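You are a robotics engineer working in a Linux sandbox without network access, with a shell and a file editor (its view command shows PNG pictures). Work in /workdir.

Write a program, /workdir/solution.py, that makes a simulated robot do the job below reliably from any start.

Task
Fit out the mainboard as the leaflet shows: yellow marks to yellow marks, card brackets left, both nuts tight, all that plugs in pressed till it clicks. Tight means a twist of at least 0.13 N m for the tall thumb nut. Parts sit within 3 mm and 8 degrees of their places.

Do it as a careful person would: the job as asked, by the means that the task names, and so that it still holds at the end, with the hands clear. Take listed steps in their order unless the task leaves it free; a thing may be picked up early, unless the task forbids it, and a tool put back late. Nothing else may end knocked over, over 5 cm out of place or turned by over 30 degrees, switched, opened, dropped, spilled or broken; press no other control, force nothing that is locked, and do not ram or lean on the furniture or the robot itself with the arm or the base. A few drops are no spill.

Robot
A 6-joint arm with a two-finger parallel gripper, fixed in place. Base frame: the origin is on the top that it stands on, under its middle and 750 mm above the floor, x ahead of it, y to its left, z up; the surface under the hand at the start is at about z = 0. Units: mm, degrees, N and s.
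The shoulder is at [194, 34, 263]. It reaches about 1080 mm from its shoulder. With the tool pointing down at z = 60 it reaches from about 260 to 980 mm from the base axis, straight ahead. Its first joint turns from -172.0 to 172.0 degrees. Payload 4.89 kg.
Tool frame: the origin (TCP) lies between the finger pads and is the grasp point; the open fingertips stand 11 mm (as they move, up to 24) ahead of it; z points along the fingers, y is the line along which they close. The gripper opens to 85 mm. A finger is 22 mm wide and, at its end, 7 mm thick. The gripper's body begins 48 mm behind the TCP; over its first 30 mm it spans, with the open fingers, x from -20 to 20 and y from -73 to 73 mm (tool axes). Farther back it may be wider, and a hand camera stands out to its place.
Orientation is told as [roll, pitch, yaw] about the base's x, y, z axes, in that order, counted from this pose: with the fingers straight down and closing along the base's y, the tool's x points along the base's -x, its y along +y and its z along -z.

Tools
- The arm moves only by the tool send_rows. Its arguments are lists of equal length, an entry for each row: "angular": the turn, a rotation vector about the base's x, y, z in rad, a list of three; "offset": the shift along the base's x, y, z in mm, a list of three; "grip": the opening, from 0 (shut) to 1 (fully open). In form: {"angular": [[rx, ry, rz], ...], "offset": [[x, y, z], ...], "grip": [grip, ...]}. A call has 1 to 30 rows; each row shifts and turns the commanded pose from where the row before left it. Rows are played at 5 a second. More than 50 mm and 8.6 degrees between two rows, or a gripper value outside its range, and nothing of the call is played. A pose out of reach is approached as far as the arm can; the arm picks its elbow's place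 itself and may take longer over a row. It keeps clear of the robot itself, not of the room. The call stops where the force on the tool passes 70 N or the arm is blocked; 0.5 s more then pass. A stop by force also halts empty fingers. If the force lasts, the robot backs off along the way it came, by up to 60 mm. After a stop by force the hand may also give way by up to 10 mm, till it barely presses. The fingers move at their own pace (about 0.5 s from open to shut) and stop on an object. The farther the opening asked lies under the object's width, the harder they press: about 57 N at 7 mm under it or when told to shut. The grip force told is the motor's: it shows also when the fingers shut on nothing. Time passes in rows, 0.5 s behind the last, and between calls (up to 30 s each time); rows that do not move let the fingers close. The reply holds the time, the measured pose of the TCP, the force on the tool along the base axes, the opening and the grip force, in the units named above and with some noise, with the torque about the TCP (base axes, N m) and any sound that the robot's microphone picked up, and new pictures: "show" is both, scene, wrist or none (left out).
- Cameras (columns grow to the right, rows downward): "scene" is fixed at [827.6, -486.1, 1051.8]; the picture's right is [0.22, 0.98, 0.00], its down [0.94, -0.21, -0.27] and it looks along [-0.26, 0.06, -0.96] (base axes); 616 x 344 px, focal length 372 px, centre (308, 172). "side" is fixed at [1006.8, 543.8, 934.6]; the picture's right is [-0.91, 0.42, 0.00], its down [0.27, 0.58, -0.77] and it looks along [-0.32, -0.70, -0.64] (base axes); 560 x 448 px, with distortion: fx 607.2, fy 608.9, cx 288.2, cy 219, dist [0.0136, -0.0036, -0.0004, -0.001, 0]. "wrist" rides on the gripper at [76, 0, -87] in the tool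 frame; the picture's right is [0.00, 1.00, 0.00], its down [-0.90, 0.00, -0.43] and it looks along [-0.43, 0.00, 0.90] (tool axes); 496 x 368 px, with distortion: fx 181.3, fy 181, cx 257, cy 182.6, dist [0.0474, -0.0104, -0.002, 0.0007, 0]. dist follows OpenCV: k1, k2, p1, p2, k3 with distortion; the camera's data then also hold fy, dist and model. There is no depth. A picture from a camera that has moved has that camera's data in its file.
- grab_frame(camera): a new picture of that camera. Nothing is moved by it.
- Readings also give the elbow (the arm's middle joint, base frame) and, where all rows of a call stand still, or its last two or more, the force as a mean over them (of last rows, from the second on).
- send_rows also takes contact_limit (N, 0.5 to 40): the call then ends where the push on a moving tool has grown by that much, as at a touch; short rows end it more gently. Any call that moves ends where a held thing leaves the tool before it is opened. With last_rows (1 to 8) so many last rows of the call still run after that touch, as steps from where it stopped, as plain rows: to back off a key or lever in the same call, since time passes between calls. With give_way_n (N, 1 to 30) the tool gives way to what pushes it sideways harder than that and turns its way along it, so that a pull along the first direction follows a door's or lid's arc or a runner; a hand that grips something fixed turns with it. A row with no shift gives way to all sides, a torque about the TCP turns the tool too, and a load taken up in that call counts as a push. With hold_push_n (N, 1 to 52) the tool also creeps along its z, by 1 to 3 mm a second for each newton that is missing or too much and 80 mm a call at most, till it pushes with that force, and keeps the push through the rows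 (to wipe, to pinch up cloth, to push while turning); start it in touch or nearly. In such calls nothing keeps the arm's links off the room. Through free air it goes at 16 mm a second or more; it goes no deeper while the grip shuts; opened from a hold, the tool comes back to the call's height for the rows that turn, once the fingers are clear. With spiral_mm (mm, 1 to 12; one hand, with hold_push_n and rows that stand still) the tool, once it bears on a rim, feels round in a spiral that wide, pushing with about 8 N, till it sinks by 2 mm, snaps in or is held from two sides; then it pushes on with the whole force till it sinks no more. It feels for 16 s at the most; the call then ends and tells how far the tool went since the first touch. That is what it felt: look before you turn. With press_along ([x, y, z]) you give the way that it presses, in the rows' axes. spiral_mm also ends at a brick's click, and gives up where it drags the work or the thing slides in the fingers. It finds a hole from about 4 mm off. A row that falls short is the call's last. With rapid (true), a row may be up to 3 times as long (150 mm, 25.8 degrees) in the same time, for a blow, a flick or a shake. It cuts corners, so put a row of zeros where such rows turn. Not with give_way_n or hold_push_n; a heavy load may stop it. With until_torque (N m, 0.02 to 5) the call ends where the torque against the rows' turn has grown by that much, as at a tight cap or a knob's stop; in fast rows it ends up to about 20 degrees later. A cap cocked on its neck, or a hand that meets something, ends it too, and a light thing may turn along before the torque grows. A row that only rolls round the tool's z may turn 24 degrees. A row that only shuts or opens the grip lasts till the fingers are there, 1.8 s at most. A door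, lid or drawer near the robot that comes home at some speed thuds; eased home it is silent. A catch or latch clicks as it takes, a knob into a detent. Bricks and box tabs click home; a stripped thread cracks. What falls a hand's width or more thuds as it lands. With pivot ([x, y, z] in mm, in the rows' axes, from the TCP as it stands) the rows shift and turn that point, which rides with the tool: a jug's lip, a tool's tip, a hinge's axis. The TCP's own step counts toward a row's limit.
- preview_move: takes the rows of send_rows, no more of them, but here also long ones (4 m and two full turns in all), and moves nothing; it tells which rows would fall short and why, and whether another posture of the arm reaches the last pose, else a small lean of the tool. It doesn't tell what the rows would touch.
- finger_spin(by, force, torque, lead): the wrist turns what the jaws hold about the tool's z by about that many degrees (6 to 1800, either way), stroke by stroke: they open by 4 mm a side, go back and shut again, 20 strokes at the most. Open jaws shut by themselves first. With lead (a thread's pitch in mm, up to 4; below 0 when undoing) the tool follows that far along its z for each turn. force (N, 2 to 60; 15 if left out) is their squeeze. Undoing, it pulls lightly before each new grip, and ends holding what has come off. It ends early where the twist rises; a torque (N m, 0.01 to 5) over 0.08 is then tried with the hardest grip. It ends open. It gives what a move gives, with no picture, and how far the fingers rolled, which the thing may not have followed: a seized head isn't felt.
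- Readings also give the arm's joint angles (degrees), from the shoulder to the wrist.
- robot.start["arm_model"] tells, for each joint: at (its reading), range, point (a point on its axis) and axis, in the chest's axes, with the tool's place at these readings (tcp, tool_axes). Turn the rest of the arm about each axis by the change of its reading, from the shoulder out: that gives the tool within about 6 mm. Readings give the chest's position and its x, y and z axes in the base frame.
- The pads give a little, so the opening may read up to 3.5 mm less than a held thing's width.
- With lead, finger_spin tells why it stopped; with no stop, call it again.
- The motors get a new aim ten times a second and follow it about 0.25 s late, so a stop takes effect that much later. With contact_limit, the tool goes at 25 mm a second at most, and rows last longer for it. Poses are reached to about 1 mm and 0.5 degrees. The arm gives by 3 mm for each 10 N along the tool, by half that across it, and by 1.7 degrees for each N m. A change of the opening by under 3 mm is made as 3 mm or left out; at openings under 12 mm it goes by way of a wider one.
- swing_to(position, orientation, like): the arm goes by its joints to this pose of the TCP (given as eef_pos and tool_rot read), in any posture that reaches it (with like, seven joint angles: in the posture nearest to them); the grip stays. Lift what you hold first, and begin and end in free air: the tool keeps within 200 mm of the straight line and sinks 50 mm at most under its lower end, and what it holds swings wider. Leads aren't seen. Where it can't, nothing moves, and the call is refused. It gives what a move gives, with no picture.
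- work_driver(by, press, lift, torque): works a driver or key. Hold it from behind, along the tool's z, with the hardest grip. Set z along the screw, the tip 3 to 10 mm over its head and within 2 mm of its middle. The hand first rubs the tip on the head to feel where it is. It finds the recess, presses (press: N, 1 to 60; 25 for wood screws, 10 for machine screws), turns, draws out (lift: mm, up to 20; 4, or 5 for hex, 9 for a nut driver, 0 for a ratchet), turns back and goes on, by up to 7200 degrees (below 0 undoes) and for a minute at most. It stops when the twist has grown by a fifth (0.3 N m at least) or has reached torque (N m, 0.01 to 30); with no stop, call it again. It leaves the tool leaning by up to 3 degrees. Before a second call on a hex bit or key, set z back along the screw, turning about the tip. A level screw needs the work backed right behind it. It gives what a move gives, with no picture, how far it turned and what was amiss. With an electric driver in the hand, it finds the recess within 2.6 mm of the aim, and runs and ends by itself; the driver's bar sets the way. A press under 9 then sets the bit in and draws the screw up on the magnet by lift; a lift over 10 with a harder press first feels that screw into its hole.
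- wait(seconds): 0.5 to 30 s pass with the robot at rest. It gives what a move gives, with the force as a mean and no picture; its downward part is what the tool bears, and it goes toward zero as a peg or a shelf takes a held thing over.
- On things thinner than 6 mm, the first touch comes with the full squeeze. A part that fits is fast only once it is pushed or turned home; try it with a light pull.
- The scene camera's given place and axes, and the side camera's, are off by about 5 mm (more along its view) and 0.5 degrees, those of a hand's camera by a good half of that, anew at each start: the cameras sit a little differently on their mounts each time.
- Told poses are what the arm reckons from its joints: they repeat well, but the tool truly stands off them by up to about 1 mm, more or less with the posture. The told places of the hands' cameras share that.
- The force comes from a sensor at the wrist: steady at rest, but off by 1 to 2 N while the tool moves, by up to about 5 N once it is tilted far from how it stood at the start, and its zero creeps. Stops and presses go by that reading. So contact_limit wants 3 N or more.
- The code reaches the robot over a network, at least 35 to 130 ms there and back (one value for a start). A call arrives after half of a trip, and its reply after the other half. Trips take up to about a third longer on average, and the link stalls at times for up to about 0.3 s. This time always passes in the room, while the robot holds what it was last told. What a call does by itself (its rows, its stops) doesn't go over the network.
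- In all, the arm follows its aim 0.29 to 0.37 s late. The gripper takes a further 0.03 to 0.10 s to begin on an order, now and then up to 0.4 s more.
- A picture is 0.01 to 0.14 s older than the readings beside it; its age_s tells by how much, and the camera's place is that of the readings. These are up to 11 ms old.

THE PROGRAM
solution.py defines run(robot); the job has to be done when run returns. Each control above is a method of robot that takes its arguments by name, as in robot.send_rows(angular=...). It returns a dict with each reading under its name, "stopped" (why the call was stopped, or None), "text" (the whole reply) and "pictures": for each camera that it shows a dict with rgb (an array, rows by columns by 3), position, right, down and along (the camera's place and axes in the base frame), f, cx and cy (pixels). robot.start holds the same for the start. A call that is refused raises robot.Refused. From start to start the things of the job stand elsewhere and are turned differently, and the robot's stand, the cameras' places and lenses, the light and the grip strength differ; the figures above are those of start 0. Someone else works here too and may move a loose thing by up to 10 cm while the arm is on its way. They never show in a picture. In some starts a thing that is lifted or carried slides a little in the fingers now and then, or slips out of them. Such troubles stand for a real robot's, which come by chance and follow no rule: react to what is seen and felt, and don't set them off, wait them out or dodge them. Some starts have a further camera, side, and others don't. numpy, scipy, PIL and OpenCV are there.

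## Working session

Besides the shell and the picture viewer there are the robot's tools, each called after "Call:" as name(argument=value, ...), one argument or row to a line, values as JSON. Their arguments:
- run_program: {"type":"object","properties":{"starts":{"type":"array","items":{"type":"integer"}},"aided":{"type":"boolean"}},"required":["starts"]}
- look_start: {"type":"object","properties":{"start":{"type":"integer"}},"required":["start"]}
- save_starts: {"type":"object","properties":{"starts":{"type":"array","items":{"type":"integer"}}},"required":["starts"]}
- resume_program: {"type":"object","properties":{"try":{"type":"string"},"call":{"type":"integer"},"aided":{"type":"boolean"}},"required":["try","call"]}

Start 0 reads:
clock: 0.0
eef_pos: [314.5, -451.5, 351.8]
tool_rot: [-0.1, 0.0, 0.0]
wrist_force: [0.0, 0.0, 0.0]
ft_torque: [0.0, 0.0, 0.0]
grip_width: 85.1
grip_force: 0.0
joint angles: [-75.6, 2.6, 0.0, 101.2, 103.9, 90.0, -75.6]
elbow: [72.0, -17.0, 688.1]
chest position: [0.1, -0.2, 263.1]
chest axes: [[1.0, 0.0004, 0.0], [-0.0004, 1.0, 0.0], [0.0, 0.0, 1.0]]
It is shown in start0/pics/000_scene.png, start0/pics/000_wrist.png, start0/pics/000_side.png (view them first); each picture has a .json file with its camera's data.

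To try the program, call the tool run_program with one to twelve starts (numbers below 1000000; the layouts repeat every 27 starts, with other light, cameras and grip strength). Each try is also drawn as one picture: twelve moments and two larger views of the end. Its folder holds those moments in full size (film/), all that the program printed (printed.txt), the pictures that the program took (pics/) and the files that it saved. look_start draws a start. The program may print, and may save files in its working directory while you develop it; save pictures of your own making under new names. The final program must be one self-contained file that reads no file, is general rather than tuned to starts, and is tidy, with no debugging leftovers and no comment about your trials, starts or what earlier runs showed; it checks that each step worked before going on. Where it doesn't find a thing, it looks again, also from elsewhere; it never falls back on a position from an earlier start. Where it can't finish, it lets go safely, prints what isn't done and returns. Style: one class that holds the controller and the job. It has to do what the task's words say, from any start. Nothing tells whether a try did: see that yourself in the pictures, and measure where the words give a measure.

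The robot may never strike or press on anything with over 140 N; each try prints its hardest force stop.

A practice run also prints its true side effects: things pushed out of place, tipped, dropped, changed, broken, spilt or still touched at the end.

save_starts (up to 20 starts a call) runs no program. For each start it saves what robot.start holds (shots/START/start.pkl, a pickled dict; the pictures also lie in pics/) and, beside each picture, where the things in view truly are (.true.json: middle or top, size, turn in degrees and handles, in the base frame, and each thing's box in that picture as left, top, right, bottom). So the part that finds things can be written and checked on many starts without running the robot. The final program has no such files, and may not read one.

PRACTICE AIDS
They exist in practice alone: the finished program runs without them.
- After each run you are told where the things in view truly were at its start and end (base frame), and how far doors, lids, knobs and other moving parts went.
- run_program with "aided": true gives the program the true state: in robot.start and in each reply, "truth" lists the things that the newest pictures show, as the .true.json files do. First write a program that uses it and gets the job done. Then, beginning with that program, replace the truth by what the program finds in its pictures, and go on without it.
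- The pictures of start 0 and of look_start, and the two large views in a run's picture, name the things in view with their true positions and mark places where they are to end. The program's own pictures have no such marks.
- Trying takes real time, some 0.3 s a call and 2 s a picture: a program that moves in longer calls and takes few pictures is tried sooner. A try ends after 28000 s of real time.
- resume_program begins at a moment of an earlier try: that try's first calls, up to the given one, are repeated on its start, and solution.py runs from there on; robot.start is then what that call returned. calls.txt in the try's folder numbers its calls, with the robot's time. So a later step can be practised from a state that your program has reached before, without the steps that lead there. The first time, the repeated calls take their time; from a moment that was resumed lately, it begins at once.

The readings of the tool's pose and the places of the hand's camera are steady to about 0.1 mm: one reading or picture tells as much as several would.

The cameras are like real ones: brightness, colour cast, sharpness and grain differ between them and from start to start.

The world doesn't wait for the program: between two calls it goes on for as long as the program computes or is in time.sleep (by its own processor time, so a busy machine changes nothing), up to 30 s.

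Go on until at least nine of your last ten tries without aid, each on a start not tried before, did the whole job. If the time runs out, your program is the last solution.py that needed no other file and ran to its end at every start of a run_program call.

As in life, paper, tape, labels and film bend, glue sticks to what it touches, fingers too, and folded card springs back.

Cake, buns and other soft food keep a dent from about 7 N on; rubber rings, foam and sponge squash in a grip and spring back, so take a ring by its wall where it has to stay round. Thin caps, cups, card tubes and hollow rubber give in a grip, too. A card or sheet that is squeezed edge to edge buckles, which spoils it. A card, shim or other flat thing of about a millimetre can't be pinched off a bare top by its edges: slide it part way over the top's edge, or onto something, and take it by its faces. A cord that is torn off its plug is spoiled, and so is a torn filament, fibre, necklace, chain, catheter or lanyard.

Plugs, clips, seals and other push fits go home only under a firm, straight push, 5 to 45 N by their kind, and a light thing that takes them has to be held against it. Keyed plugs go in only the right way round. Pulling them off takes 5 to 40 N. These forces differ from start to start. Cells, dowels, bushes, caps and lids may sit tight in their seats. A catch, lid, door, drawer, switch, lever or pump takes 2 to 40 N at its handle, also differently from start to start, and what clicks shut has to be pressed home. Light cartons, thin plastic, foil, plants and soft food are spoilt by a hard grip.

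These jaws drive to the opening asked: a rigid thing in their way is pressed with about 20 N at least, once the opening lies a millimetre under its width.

```bash
cd /workdir; ls -laR . | head -50; cat start0/pics/*.json; nproc; free -g; python3 --version; python3 -c "import cv2, scipy, numpy; print(cv2.__version__, scipy.__version__, numpy.__version__)"
```

```text
.:
total 16
drwxr-xr-x  4 agent agent 4096 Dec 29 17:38 .
drwxr-xr-x 22 root  root  4096 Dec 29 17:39 ..
drwxr-xr-x  2 agent agent 4096 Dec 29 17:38 pics
drwxr-xr-x  3 agent agent 4096 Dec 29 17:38 start0

./pics:
total 8
drwxr-xr-x 2 agent agent 4096 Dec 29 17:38 .
drwxr-xr-x 4 agent agent 4096 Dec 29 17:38 ..

./start0:
total 12
drwxr-xr-x 3 agent agent 4096 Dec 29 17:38 .
drwxr-xr-x 4 agent agent 4096 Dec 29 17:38 ..
drwxr-xr-x 2 agent agent 4096 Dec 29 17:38 pics

./start0/pics:
total 1048
drwxr-xr-x 2 agent agent   4096 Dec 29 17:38 .
drwxr-xr-x 3 agent agent   4096 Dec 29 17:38 ..
-rw-r--r-- 1 agent agent    196 Jan  1  1970 000_scene.json
-rw-r--r-- 1 agent agent 350792 Jan  1  1970 000_scene.png
-rw-r--r-- 1 agent agent    274 Jan  1  1970 000_side.json
-rw-r--r-- 1 agent agent 397491 Jan  1  1970 000_side.png
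-rw-r--r-- 1 agent agent    272 Jan  1  1970 000_wrist.json
-rw-r--r-- 1 agent agent 298751 Jan  1  1970 000_wrist.png
{"position": [827.6, -486.1, 1051.8], "right": [0.2198, 0.9755, 0.0], "down": [0.9396, -0.2117, -0.2688], "along": [-0.2622, 0.0591, -0.9632], "f": 372.1, "cx": 308.0, "cy": 172.0, "age_s": 0.038}{"position": [1006.8, 543.8, 934.6], "right": [-0.9075, 0.4201, 0.0], "down": [0.2674, 0.5777, -0.7712], "along": [-0.324, -0.6998, -0.6366], "f": 607.2, "cx": 288.2, "cy": 219.0, "fy": 608.9, "dist": [0.0136, -0.0036, -0.0004, -0.001, 0], "model": "radial", "age_s": 0.024}{"position": [238.5, -451.0, 437.5], "right": [-0.0009, 1.0, -0.0005], "down": [0.9027, 0.001, 0.4302], "along": [0.4302, -0.0001, -0.9027], "f": 181.3, "cx": 257.0, "cy": 182.6, "fy": 181.0, "dist": [0.0474, -0.0104, -0.002, 0.0007, 0], "model": "radial", "age_s": 0.038}2
               total        used        free      shared  buff/cache   available
Mem:               3           0           3           0           0           3
Swap:              0           0           0
Python 3.13.15
4.12.0 1.16.1 2.3.5
```

View /workdir/start0/pics/000_scene.png

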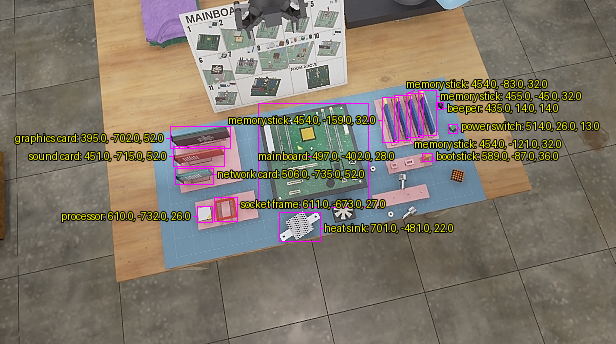

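View /workdir/start0/pics/000_wrist.png

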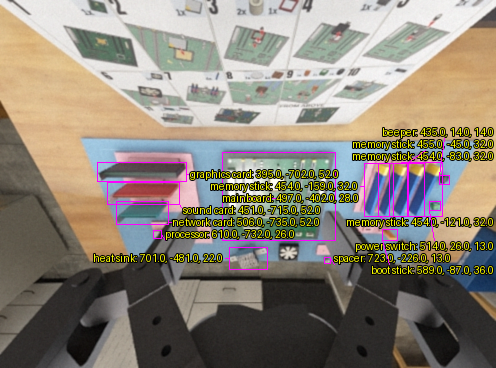

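View /workdir/start0/pics/000_side.png

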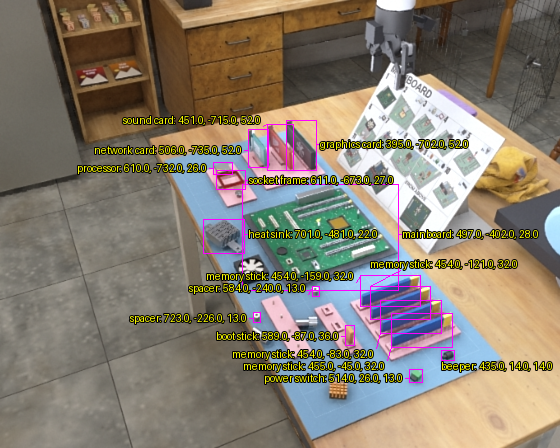

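Call:
save_starts(
  starts=[0,1,2,3,4,5,6,7,8,9,10,11,12,13,14,15,16,17,18,19],
)

```text
shots/0: start.pkl, pics/000_scene.true.json, pics/000_wrist.true.json, pics/000_side.true.json
shots/1: start.pkl, pics/000_scene.true.json, pics/000_wrist.true.json, pics/000_side.true.json
shots/2: start.pkl, pics/000_scene.true.json, pics/000_wrist.true.json, pics/000_side.true.json
shots/3: start.pkl, pics/000_scene.true.json, pics/000_wrist.true.json, pics/000_side.true.json
shots/4: start.pkl, pics/000_scene.true.json, pics/000_wrist.true.json, pics/000_side.true.json
shots/5: start.pkl, pics/000_scene.true.json, pics/000_wrist.true.json, pics/000_side.true.json
shots/6: start.pkl, pics/000_scene.true.json, pics/000_wrist.true.json, pics/000_side.true.json
shots/7: start.pkl, pics/000_scene.true.json, pics/000_wrist.true.json, pics/000_side.true.json
shots/8: start.pkl, pics/000_scene.true.json, pics/000_wrist.true.json, pics/000_side.true.json
shots/9: start.pkl, pics/000_scene.true.json, pics/000_wrist.true.json, pics/000_side.true.json
shots/10: start.pkl, pics/000_scene.true.json, pics/000_wrist.true.json, pics/000_side.true.json
shots/11: start.pkl, pics/000_scene.true.json, pics/000_wrist.true.json, pics/000_side.true.json
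shots/12: start.pkl, pics/000_scene.true.json, pics/000_wrist.true.json, pics/000_side.true.json
shots/13: start.pkl, pics/000_scene.true.json, pics/000_wrist.true.json, pics/000_side.true.json
shots/14: start.pkl, pics/000_scene.true.json, pics/000_wrist.true.json, pics/000_side.true.json
shots/15: start.pkl, pics/000_scene.true.json, pics/000_wrist.true.json, pics/000_side.true.json
shots/16: start.pkl, pics/000_scene.true.json, pics/000_wrist.true.json, pics/000_side.true.json
shots/17: start.pkl, pics/000_scene.true.json, pics/000_wrist.true.json, pics/000_side.true.json
shots/18: start.pkl, pics/000_scene.true.json, pics/000_wrist.true.json, pics/000_side.true.json
shots/19: start.pkl, pics/000_scene.true.json, pics/000_wrist.true.json, pics/000_side.true.json
```

Call:
look_start(
  start=1,
)

```text
clock: 0.0
eef_pos: [559.3, -58.9, 334.2]
tool_rot: [0.0, 0.0, 0.0]
wrist_force: [0.0, 0.0, 0.0]
ft_torque: [0.0, 0.0, 0.0]
grip_width: 85.2
grip_force: 0.0
joint angles: [-22.2, 1.2, 0.0, 105.4, 106.6, 90.0, -22.2]
elbow: [71.0, 2.8, 688.0]
chest position: [-0.0, 0.2, 262.9]
chest axes: [[1.0, 0.0, 0.0], [0.0, 1.0, 0.0], [0.0, 0.0, 1.0]]
pictures: runs/002_start1/pics/000_scene.png, runs/002_start1/pics/000_wrist.png, runs/002_start1/pics/000_side.png
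```

```bash
cd /workdir; ls -R shots/0 runs; cat shots/0/pics/000_scene.true.json; echo; cat shots/0/pics/000_side.true.json; echo; python3 -c "
import pickle
d=pickle.load(open('shots/0/start.pkl','rb'))
for k,v in d.items():
    if k=='pictures':
        for c,p in v.items(): print(c,{a:(b if a!='rgb' else b.shape) for a,b in p.items()})
    else: print(k,v)
"
```

```text
runs:
002_start1

runs/002_start1:
pics

runs/002_start1/pics:
000_scene.json
000_scene.png
000_side.json
000_side.png
000_wrist.json
000_wrist.png

shots/0:
pics
start.pkl

shots/0/pics:
000_scene.json
000_scene.png
000_scene.true.json
000_side.json
000_side.png
000_side.true.json
000_wrist.json
000_wrist.png
000_wrist.true.json
{"time_s": 0.0, "things": [{"name": "mainboard", "centre": [497.0, -402.0, 28.0], "size": [270.0, 270.0, 44.0], "yaw": 90.0, "tilt": 0, "foot_top_z": [6.0, 50.0], "box": [258, 103, 368, 207]}, {"name": "processor", "centre": [610.0, -732.0, 26.0], "size": [38.0, 38.0, 4.0], "yaw": 180.0, "tilt": 0, "foot_top_z": [24.0, 29.0], "box": [197, 206, 212, 222]}, {"name": "socket frame", "centre": [611.0, -673.0, 27.0], "size": [56.0, 56.0, 7.0], "yaw": 90.0, "tilt": 0, "foot_top_z": [24.0, 31.0], "box": [214, 197, 237, 221]}, {"name": "heat sink", "centre": [701.0, -481.0, 22.0], "size": [56.0, 124.0, 32.0], "yaw": -161.0, "tilt": 0, "foot_top_z": [6.0, 38.0], "box": [279, 212, 320, 241]}, {"name": "spacer", "centre": [584.0, -240.0, 13.0], "size": [14.0, 14.0, 13.0], "yaw": -38.0, "tilt": 0, "foot_top_z": [6.0, 19.0]}, {"name": "spacer", "centre": [723.0, -226.0, 13.0], "size": [14.0, 14.0, 13.0], "yaw": -156.0, "tilt": 0, "foot_top_z": [6.0, 19.0]}, {"name": "memory stick", "centre": [454.0, -159.0, 32.0], "size": [7.0, 133.0, 36.0], "yaw": 90.0, "tilt": 0, "foot_top_z": [14.0,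 50.0], "box": [382, 97, 398, 142]}, {"name": "memory stick", "centre": [454.0, -121.0, 32.0], "size": [7.0, 133.0, 36.0], "yaw": 90.0, "tilt": 0, "foot_top_z": [14.0, 50.0], "box": [394, 95, 410, 140]}, {"name": "memory stick", "centre": [454.0, -83.0, 32.0], "size": [7.0, 133.0, 36.0], "yaw": 90.0, "tilt": 0, "foot_top_z": [14.0, 50.0], "box": [406, 93, 423, 137]}, {"name": "memory stick", "centre": [455.0, -45.0, 32.0], "size": [7.0, 133.0, 36.0], "yaw": 90.0, "tilt": 0, "foot_top_z": [14.0, 50.0], "box": [418, 90, 436, 135]}, {"name": "graphics card", "centre": [395.0, -702.0, 52.0], "size": [152.0, 18.0, 76.0], "yaw": 90.0, "tilt": 1, "foot_top_z": [14.0, 90.0], "box": [170, 126, 230, 148]}, {"name": "sound card", "centre": [451.0, -715.0, 52.0], "size": [126.0, 18.0, 76.0], "yaw": 90.0, "tilt": 3, "foot_top_z": [13.0, 90.0], "box": [173, 146, 224, 166]}, {"name": "network card", "centre": [506.0, -735.0, 52.0], "size": [87.0, 18.0, 76.0], "yaw": 90.0, "tilt": 3, "foot_top_z": [13.0, 90.0], "box": [175, 168, 213, 184]}, {"name": "beeper", "centre": [435.0, 14.0, 14.0], "size": [15.0, 15.0, 21.0], "yaw": 97.0, "tilt": 91, "foot_top_z": [5.0, 22.0], "box": [437, 102, 443, 109]}, {"name": "power switch", "centre": [514.0, 26.0, 13.0], "size": [16.0, 14.0, 22.0], "yaw": -70.0, "tilt": 90, "foot_top_z": [6.0, 20.0], "box": [448, 124, 457, 133]}, {"name": "boot stick", "centre": [589.0, -87.0, 36.0], "size": [18.0, 9.0, 44.0], "yaw": 90.0, "tilt": 0, "foot_top_z": [14.0, 58.0], "box": [422, 153, 432, 161]}]}
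{"time_s": 0.0, "things": [{"name": "mainboard", "centre": [497.0, -402.0, 28.0], "size": [270.0, 270.0, 44.0], "yaw": 90.0, "tilt": 0, "foot_top_z": [6.0, 50.0], "box": [242, 184, 398, 290]}, {"name": "processor", "centre": [610.0, -732.0, 26.0], "size": [38.0, 38.0, 4.0], "yaw": 180.0, "tilt": 0, "foot_top_z": [24.0, 29.0], "box": [213, 162, 232, 174]}, {"name": "socket frame", "centre": [611.0, -673.0, 27.0], "size": [56.0, 56.0, 7.0], "yaw": 90.0, "tilt": 0, "foot_top_z": [24.0, 31.0], "box": [216, 170, 245, 189]}, {"name": "heat sink", "centre": [701.0, -481.0, 22.0], "size": [56.0, 124.0, 32.0], "yaw": -161.0, "tilt": 0, "foot_top_z": [6.0, 38.0], "box": [203, 219, 244, 253]}, {"name": "spacer", "centre": [584.0, -240.0, 13.0], "size": [14.0, 14.0, 13.0], "yaw": -38.0, "tilt": 0, "foot_top_z": [6.0, 19.0], "box": [312, 286, 319, 296]}, {"name": "spacer", "centre": [723.0, -226.0, 13.0], "size": [14.0, 14.0, 13.0], "yaw": -156.0, "tilt": 0, "foot_top_z": [6.0, 19.0], "box": [253, 312, 260, 322]}, {"name": "memory stick", "centre": [454.0, -159.0, 32.0], "size": [7.0, 133.0, 36.0], "yaw": 90.0, "tilt": 0, "foot_top_z": [14.0, 50.0], "box": [360, 275, 420, 306]}, {"name": "memory stick", "centre": [454.0, -121.0, 32.0], "size": [7.0, 133.0, 36.0], "yaw": 90.0, "tilt": 0, "foot_top_z": [14.0, 50.0], "box": [370, 286, 430, 319]}, {"name": "memory stick", "centre": [454.0, -83.0, 32.0], "size": [7.0, 133.0, 36.0], "yaw": 90.0, "tilt": 0, "foot_top_z": [14.0, 50.0], "box": [380, 300, 441, 333]}, {"name": "memory stick", "centre": [455.0, -45.0, 32.0], "size": [7.0, 133.0, 36.0], "yaw": 90.0, "tilt": 0, "foot_top_z": [14.0, 50.0], "box": [391, 313, 452, 347]}, {"name": "graphics card", "centre": [395.0, -702.0, 52.0], "size": [152.0, 18.0, 76.0], "yaw": 90.0, "tilt": 1, "foot_top_z":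 [14.0, 90.0], "box": [286, 120, 316, 170]}, {"name": "sound card", "centre": [451.0, -715.0, 52.0], "size": [126.0, 18.0, 76.0], "yaw": 90.0, "tilt": 3, "foot_top_z": [13.0, 90.0], "box": [267, 124, 293, 170]}, {"name": "network card", "centre": [506.0, -735.0, 52.0], "size": [87.0, 18.0, 76.0], "yaw": 90.0, "tilt": 3, "foot_top_z": [13.0, 90.0], "box": [248, 129, 268, 167]}, {"name": "beeper", "centre": [435.0, 14.0, 14.0], "size": [15.0, 15.0, 21.0], "yaw": 97.0, "tilt": 91, "foot_top_z": [5.0, 22.0], "box": [441, 350, 454, 360]}, {"name": "power switch", "centre": [514.0, 26.0, 13.0], "size": [16.0, 14.0, 22.0], "yaw": -70.0, "tilt": 90, "foot_top_z": [6.0, 20.0], "box": [409, 369, 422, 382]}, {"name": "boot stick", "centre": [589.0, -87.0, 36.0], "size": [18.0, 9.0, 44.0], "yaw": 90.0, "tilt": 0, "foot_top_z": [14.0, 58.0], "box": [345, 325, 354, 345]}]}
stopped None
text clock: 0.0
eef_pos: [314.5, -451.5, 351.8]
tool_rot: [-0.1, 0.0, 0.0]
wrist_force: [0.0, 0.0, 0.0]
ft_torque: [0.0, 0.0, 0.0]
grip_width: 85.1
grip_force: 0.0
joint angles: [-75.6, 2.6, 0.0, 101.2, 103.9, 90.0, -75.6]
elbow: [72.0, -17.0, 688.1]
chest position: [0.1, -0.2, 263.1]
chest axes: [[1.0, 0.0004, 0.0], [-0.0004, 1.0, 0.0], [0.0, 0.0, 1.0]]
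clock 0.0
eef_pos [314.5, -451.5, 351.8]
tool_rot [-0.1, 0.0, 0.0]
wrist_force [0.0, 0.0, 0.0]
ft_torque [0.0, 0.0, 0.0]
grip_width 85.1
grip_force 0.0
joint angles [-75.6, 2.6, 0.0, 101.2, 103.9, 90.0, -75.6]
elbow [72.0, -17.0, 688.1]
chest position [0.1, -0.2, 263.1]
chest axes [[1.0, 0.0004, 0.0], [-0.0004, 1.0, 0.0], [0.0, 0.0, 1.0]]
scene {'position': array([ 827.6, -486.1, 1051.8]), 'right': array([0.2198, 0.9755, 0.    ]), 'down': array([ 0.9396, -0.2117, -0.2688]), 'along': array([-0.2622,  0.0591, -0.9632]), 'f': 372.1, 'cx': 308.0, 'cy': 172.0, 'age_s': 0.038, 'rgb': (344, 616, 3)}
wrist {'position': array([ 238.5, -451. ,  437.5]), 'right': array([-9.e-04,  1.e+00, -5.e-04]), 'down': array([0.9027, 0.001 , 0.4302]), 'along': array([ 4.302e-01, -1.000e-04, -9.027e-01]), 'f': 181.3, 'cx': 257.0, 'cy': 182.6, 'fy': 181.0, 'dist': array([ 0.0474, -0.0104, -0.002 ,  0.0007,  0.    ]), 'model': 'radial', 'age_s': 0.038, 'rgb': (368, 496, 3)}
side {'position': array([1006.8,  543.8,  934.6]), 'right': array([-0.9075,  0.4201,  0.    ]), 'down': array([ 0.2674,  0.5777, -0.7712]), 'along': array([-0.324 , -0.6998, -0.6366]), 'f': 607.2, 'cx': 288.2, 'cy': 219.0, 'fy': 608.9, 'dist': array([ 0.0136, -0.0036, -0.0004, -0.001 ,  0.    ]), 'model': 'radial', 'age_s': 0.024, 'rgb': (448, 560, 3)}
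arm_model {'at': [-75.61, 2.64, 0.0, 101.17, 103.87, 90.02, -75.58], 'range': [[-170.0, 170.0], [-95.0, 112.0], [0.0, 0.0], [2.0, 164.0], [-66.0, 273.0], [-170.0, 170.0], [-175.0, 175.0]], 'point': [[60.0, 0.0, 0.0], [193.7, 34.3, 0.0], [193.7, 34.3, 0.0], [71.6, -17.2, 424.6], [166.3, -385.9, 331.0], [289.3, -354.4, 331.0], [314.1, -451.3, 231.1]], 'axis': [[0.0, 0.0, 1.0], [0.9686, 0.2486, 0.0], [0.0, 0.0, 0.0], [0.9686, 0.2486, 0.0], [-0.9686, -0.2486, 0.0], [-0.2486, 0.9686, -0.0009], [-0.0002, -0.001, -1.0]], 'slides': [False, False, False, False, False, False, False], 'tcp': [314.1, -451.5, 89.0], 'tool_axes': [[-1.0, 0.0005, 0.0002], [0.0005, 1.0, -0.001], [-0.0002, -0.001, -1.0]]}
```

View /workdir/runs/002_start1/pics/000_scene.png

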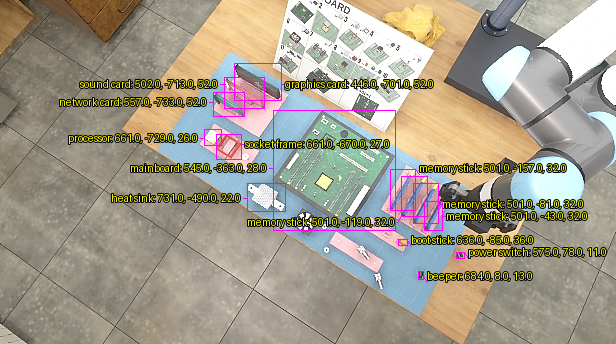

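```bash
cd /workdir; mkdir -p v; cat > up.py <<'E'
import sys, cv2
# up.py in out scale [x0 y0 x1 y1]
im=cv2.imread(sys.argv[1]); s=float(sys.argv[3])
if len(sys.argv)>4:
    x0,y0,x1,y1=map(int,sys.argv[4:8]); im=im[y0:y1,x0:x1]
cv2.imwrite(sys.argv[2],cv2.resize(im,None,fx=s,fy=s,interpolation=cv2.INTER_CUBIC))
E
python3 up.py shots/0/pics/000_side.png v/a.png 4 170 60 560 430; python3 up.py shots/0/pics/000_scene.png v/b.png 4 140 0 520 280; python3 up.py shots/0/pics/000_wrist.png v/c.png 3
```

```text
(no output)
```

View /workdir/v/a.png

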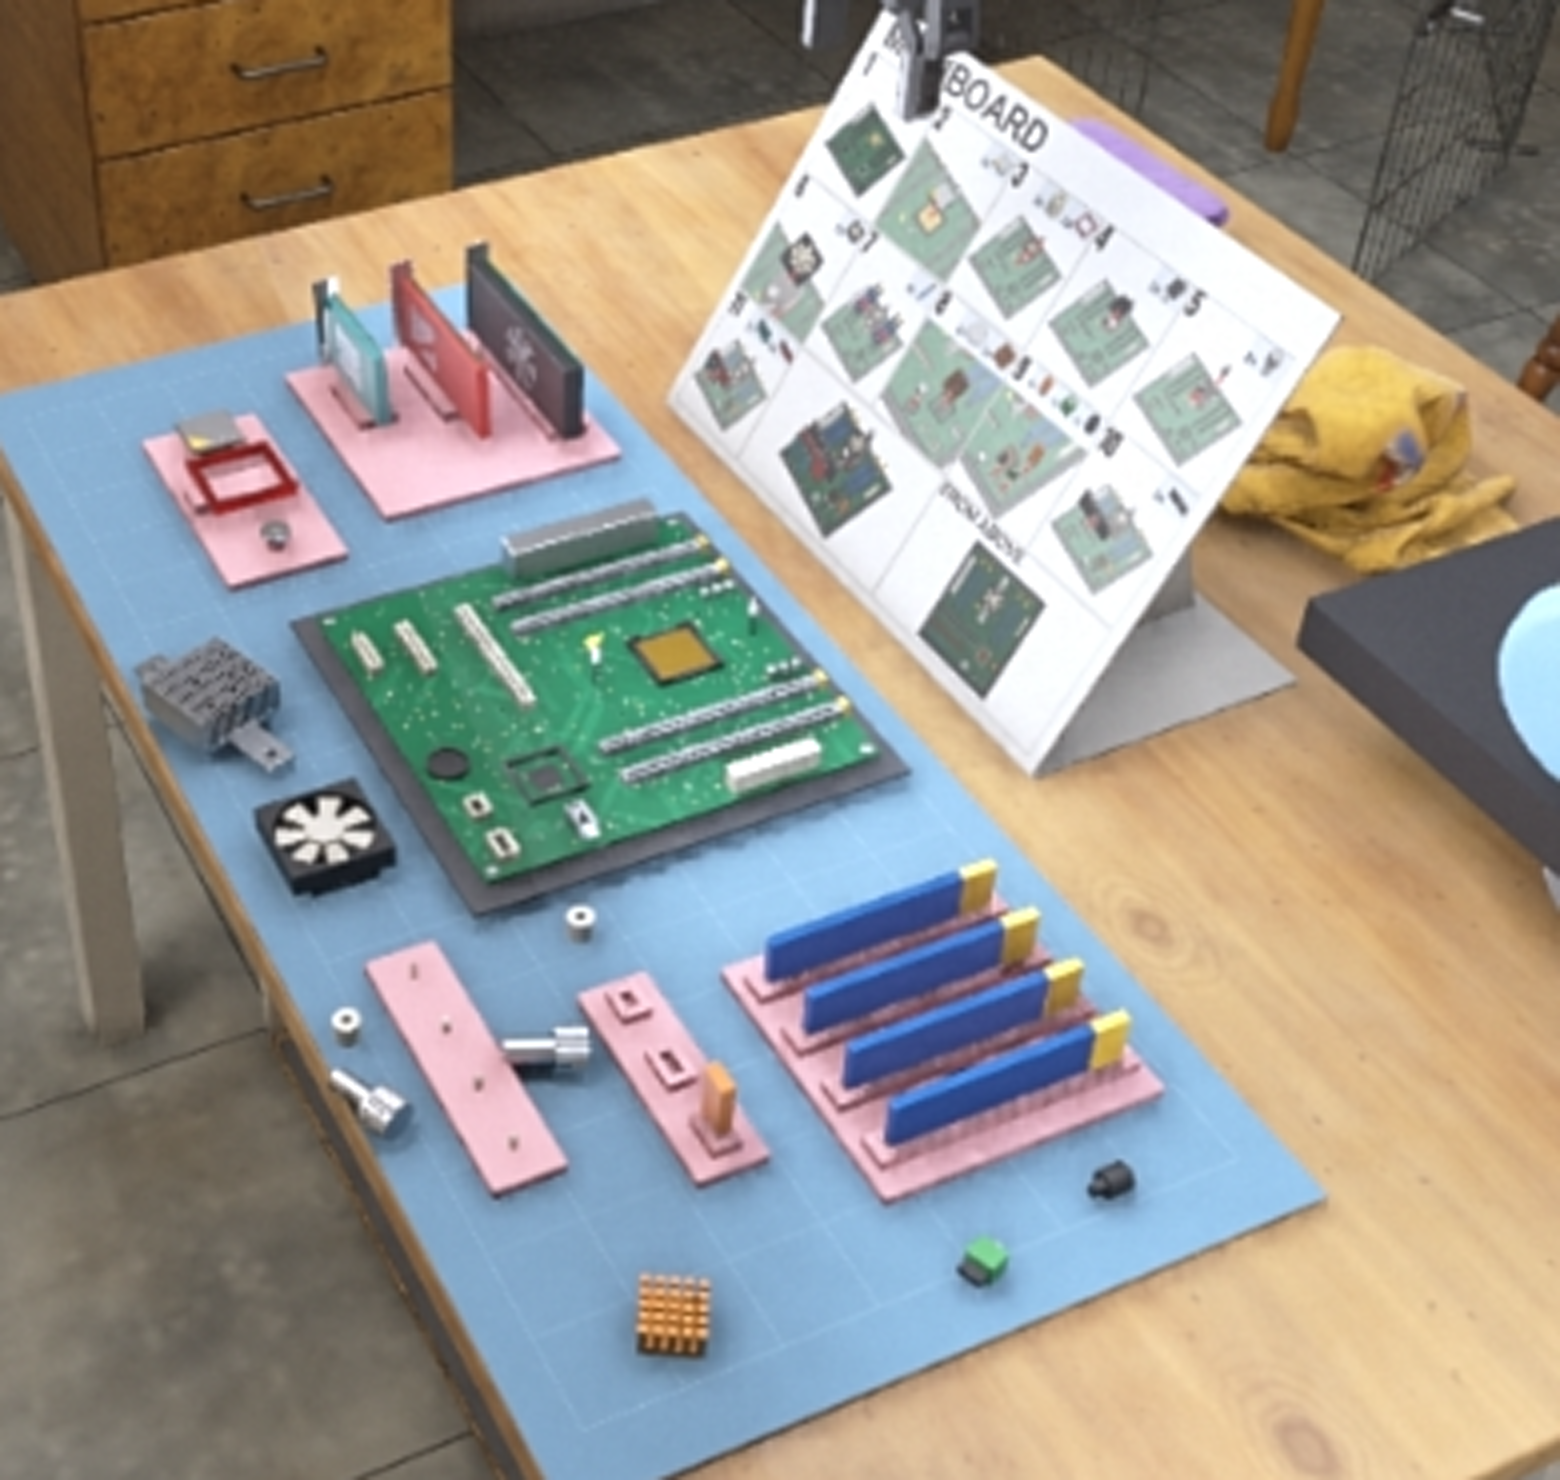

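View /workdir/v/b.png

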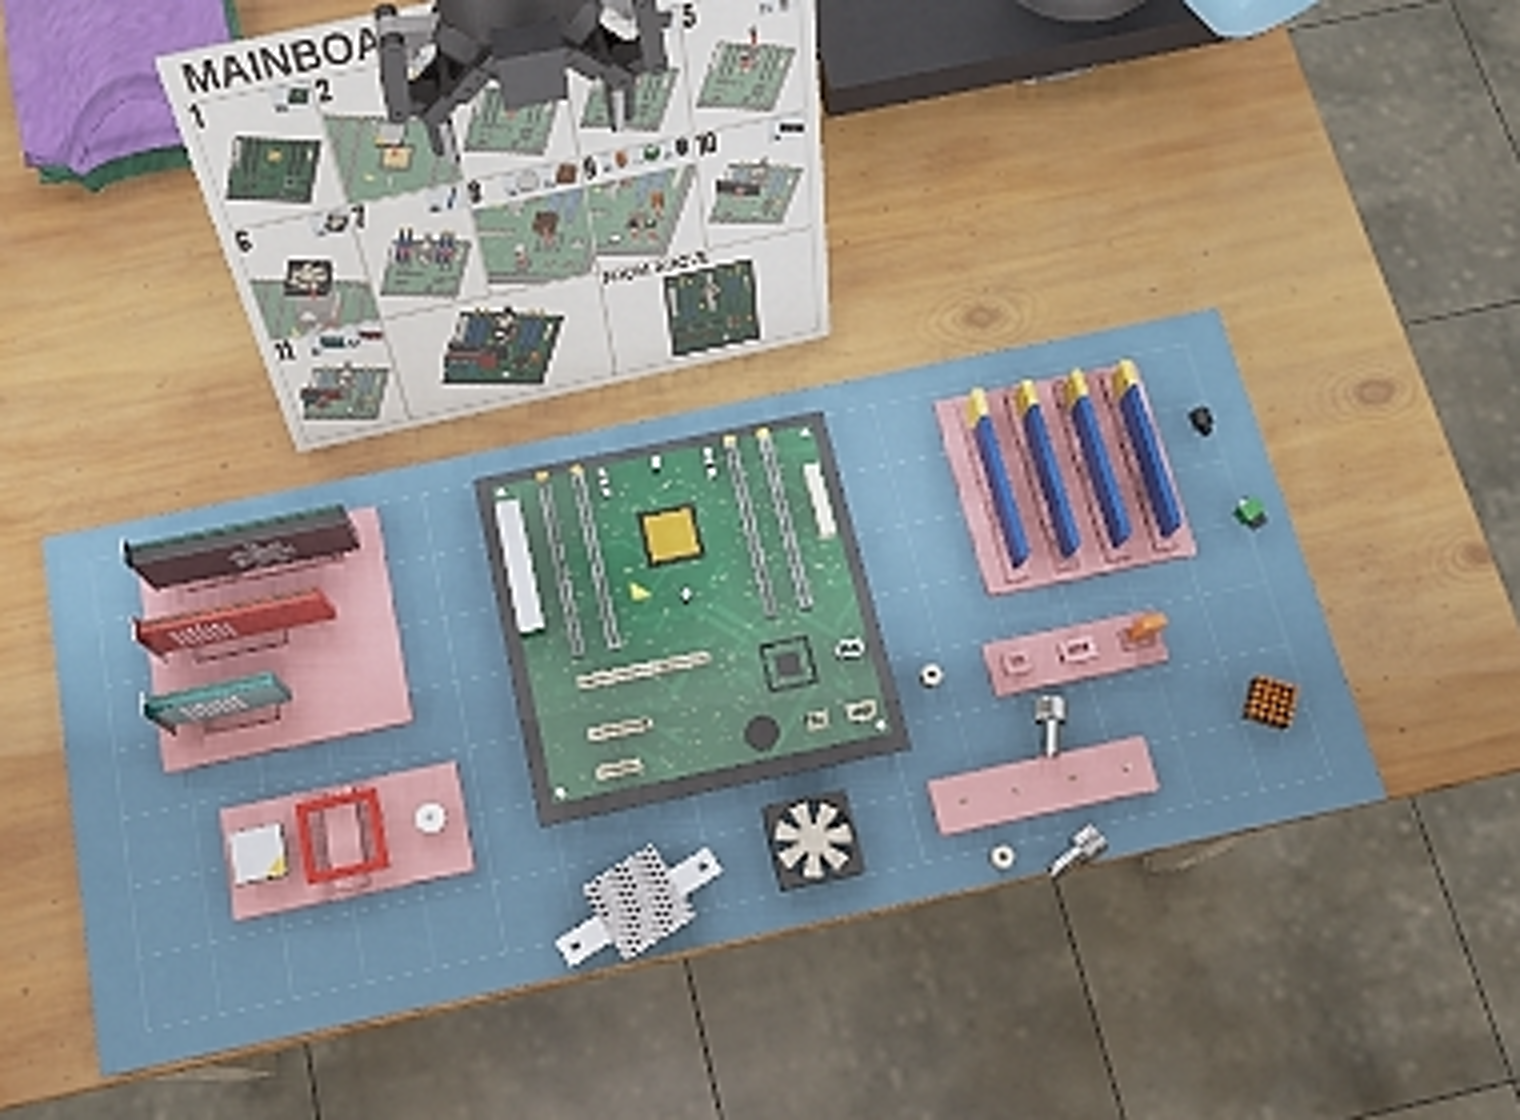

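View /workdir/v/c.png

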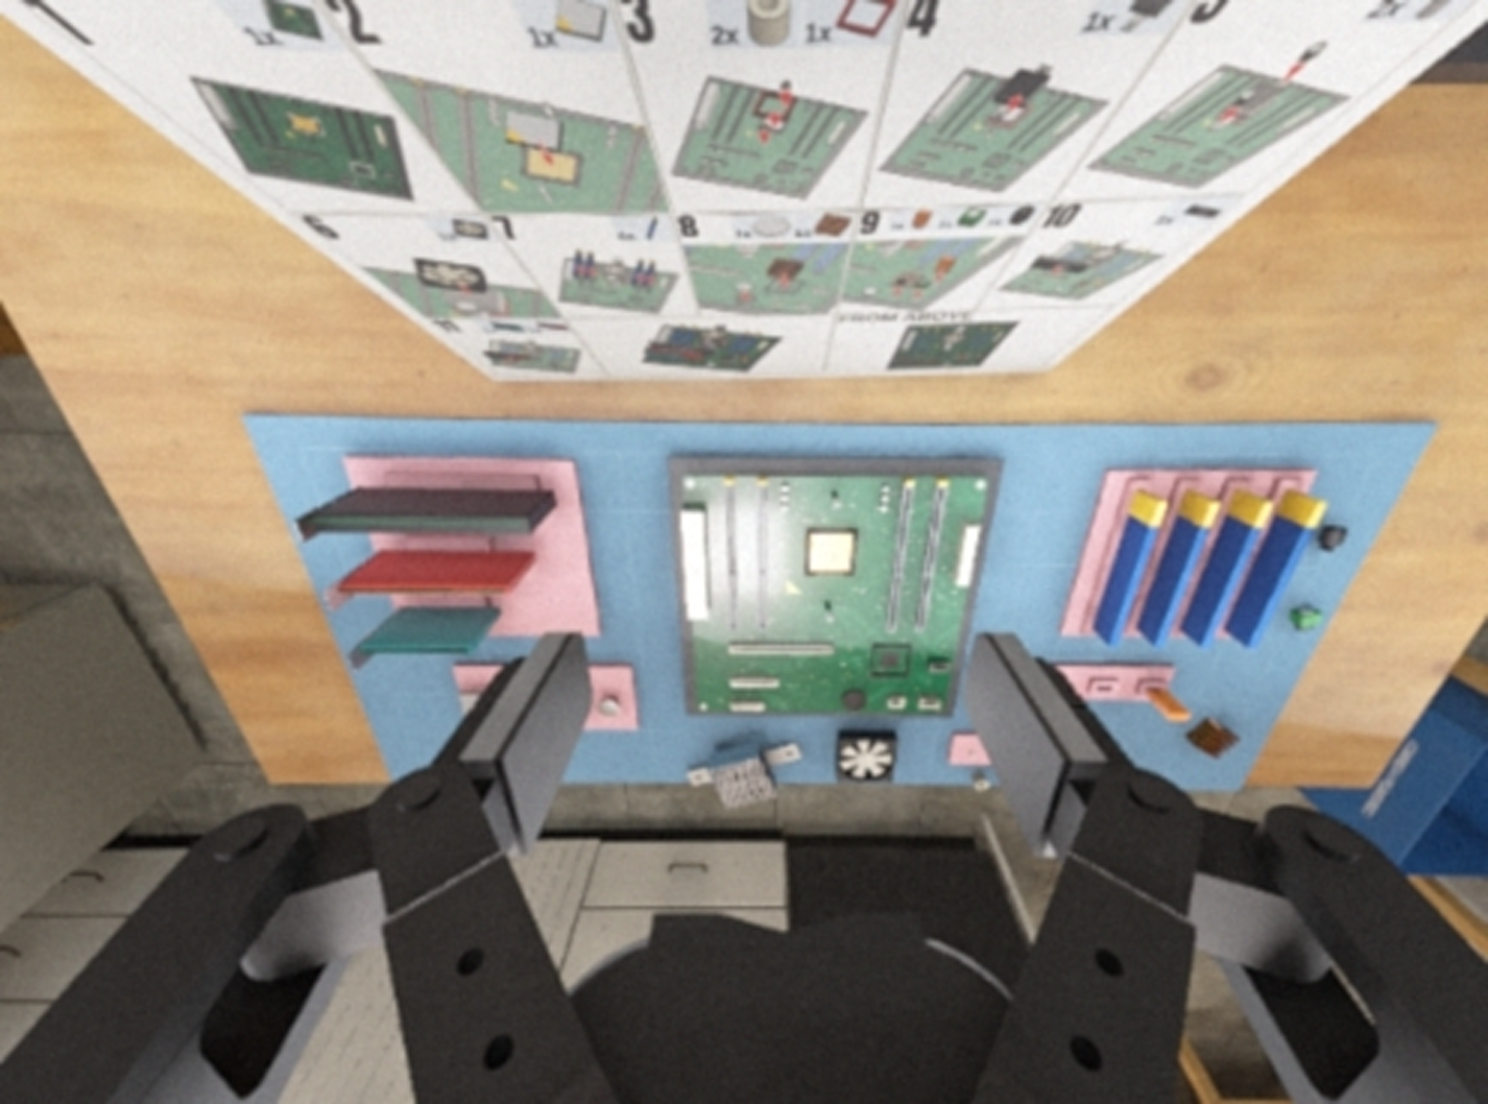

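Call:
save_starts(
  starts=[20,21,22,23,24,25,26,27,28,29,30,31,32,33,34,35,36,37,38,39],
)

```text
shots/20: start.pkl, pics/000_scene.true.json, pics/000_wrist.true.json, pics/000_side.true.json
shots/21: start.pkl, pics/000_scene.true.json, pics/000_wrist.true.json, pics/000_side.true.json
shots/22: start.pkl, pics/000_scene.true.json, pics/000_wrist.true.json, pics/000_side.true.json
shots/23: start.pkl, pics/000_scene.true.json, pics/000_wrist.true.json, pics/000_side.true.json
shots/24: start.pkl, pics/000_scene.true.json, pics/000_wrist.true.json, pics/000_side.true.json
shots/25: start.pkl, pics/000_scene.true.json, pics/000_wrist.true.json, pics/000_side.true.json
shots/26: start.pkl, pics/000_scene.true.json, pics/000_wrist.true.json, pics/000_side.true.json
shots/27: start.pkl, pics/000_scene.true.json, pics/000_wrist.true.json, pics/000_side.true.json
shots/28: start.pkl, pics/000_scene.true.json, pics/000_wrist.true.json, pics/000_side.true.json
shots/29: start.pkl, pics/000_scene.true.json, pics/000_wrist.true.json, pics/000_side.true.json
shots/30: start.pkl, pics/000_scene.true.json, pics/000_wrist.true.json, pics/000_side.true.json
shots/31: start.pkl, pics/000_scene.true.json, pics/000_wrist.true.json, pics/000_side.true.json
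shots/32: start.pkl, pics/000_scene.true.json, pics/000_wrist.true.json, pics/000_side.true.json
shots/33: start.pkl, pics/000_scene.true.json, pics/000_wrist.true.json, pics/000_side.true.json
shots/34: start.pkl, pics/000_scene.true.json, pics/000_wrist.true.json, pics/000_side.true.json
shots/35: start.pkl, pics/000_scene.true.json, pics/000_wrist.true.json, pics/000_side.true.json
shots/36: start.pkl, pics/000_scene.true.json, pics/000_wrist.true.json, pics/000_side.true.json
shots/37: start.pkl, pics/000_scene.true.json, pics/000_wrist.true.json, pics/000_side.true.json
shots/38: start.pkl, pics/000_scene.true.json, pics/000_wrist.true.json, pics/000_side.true.json
shots/39: start.pkl, pics/000_scene.true.json, pics/000_wrist.true.json, pics/000_side.true.json
```

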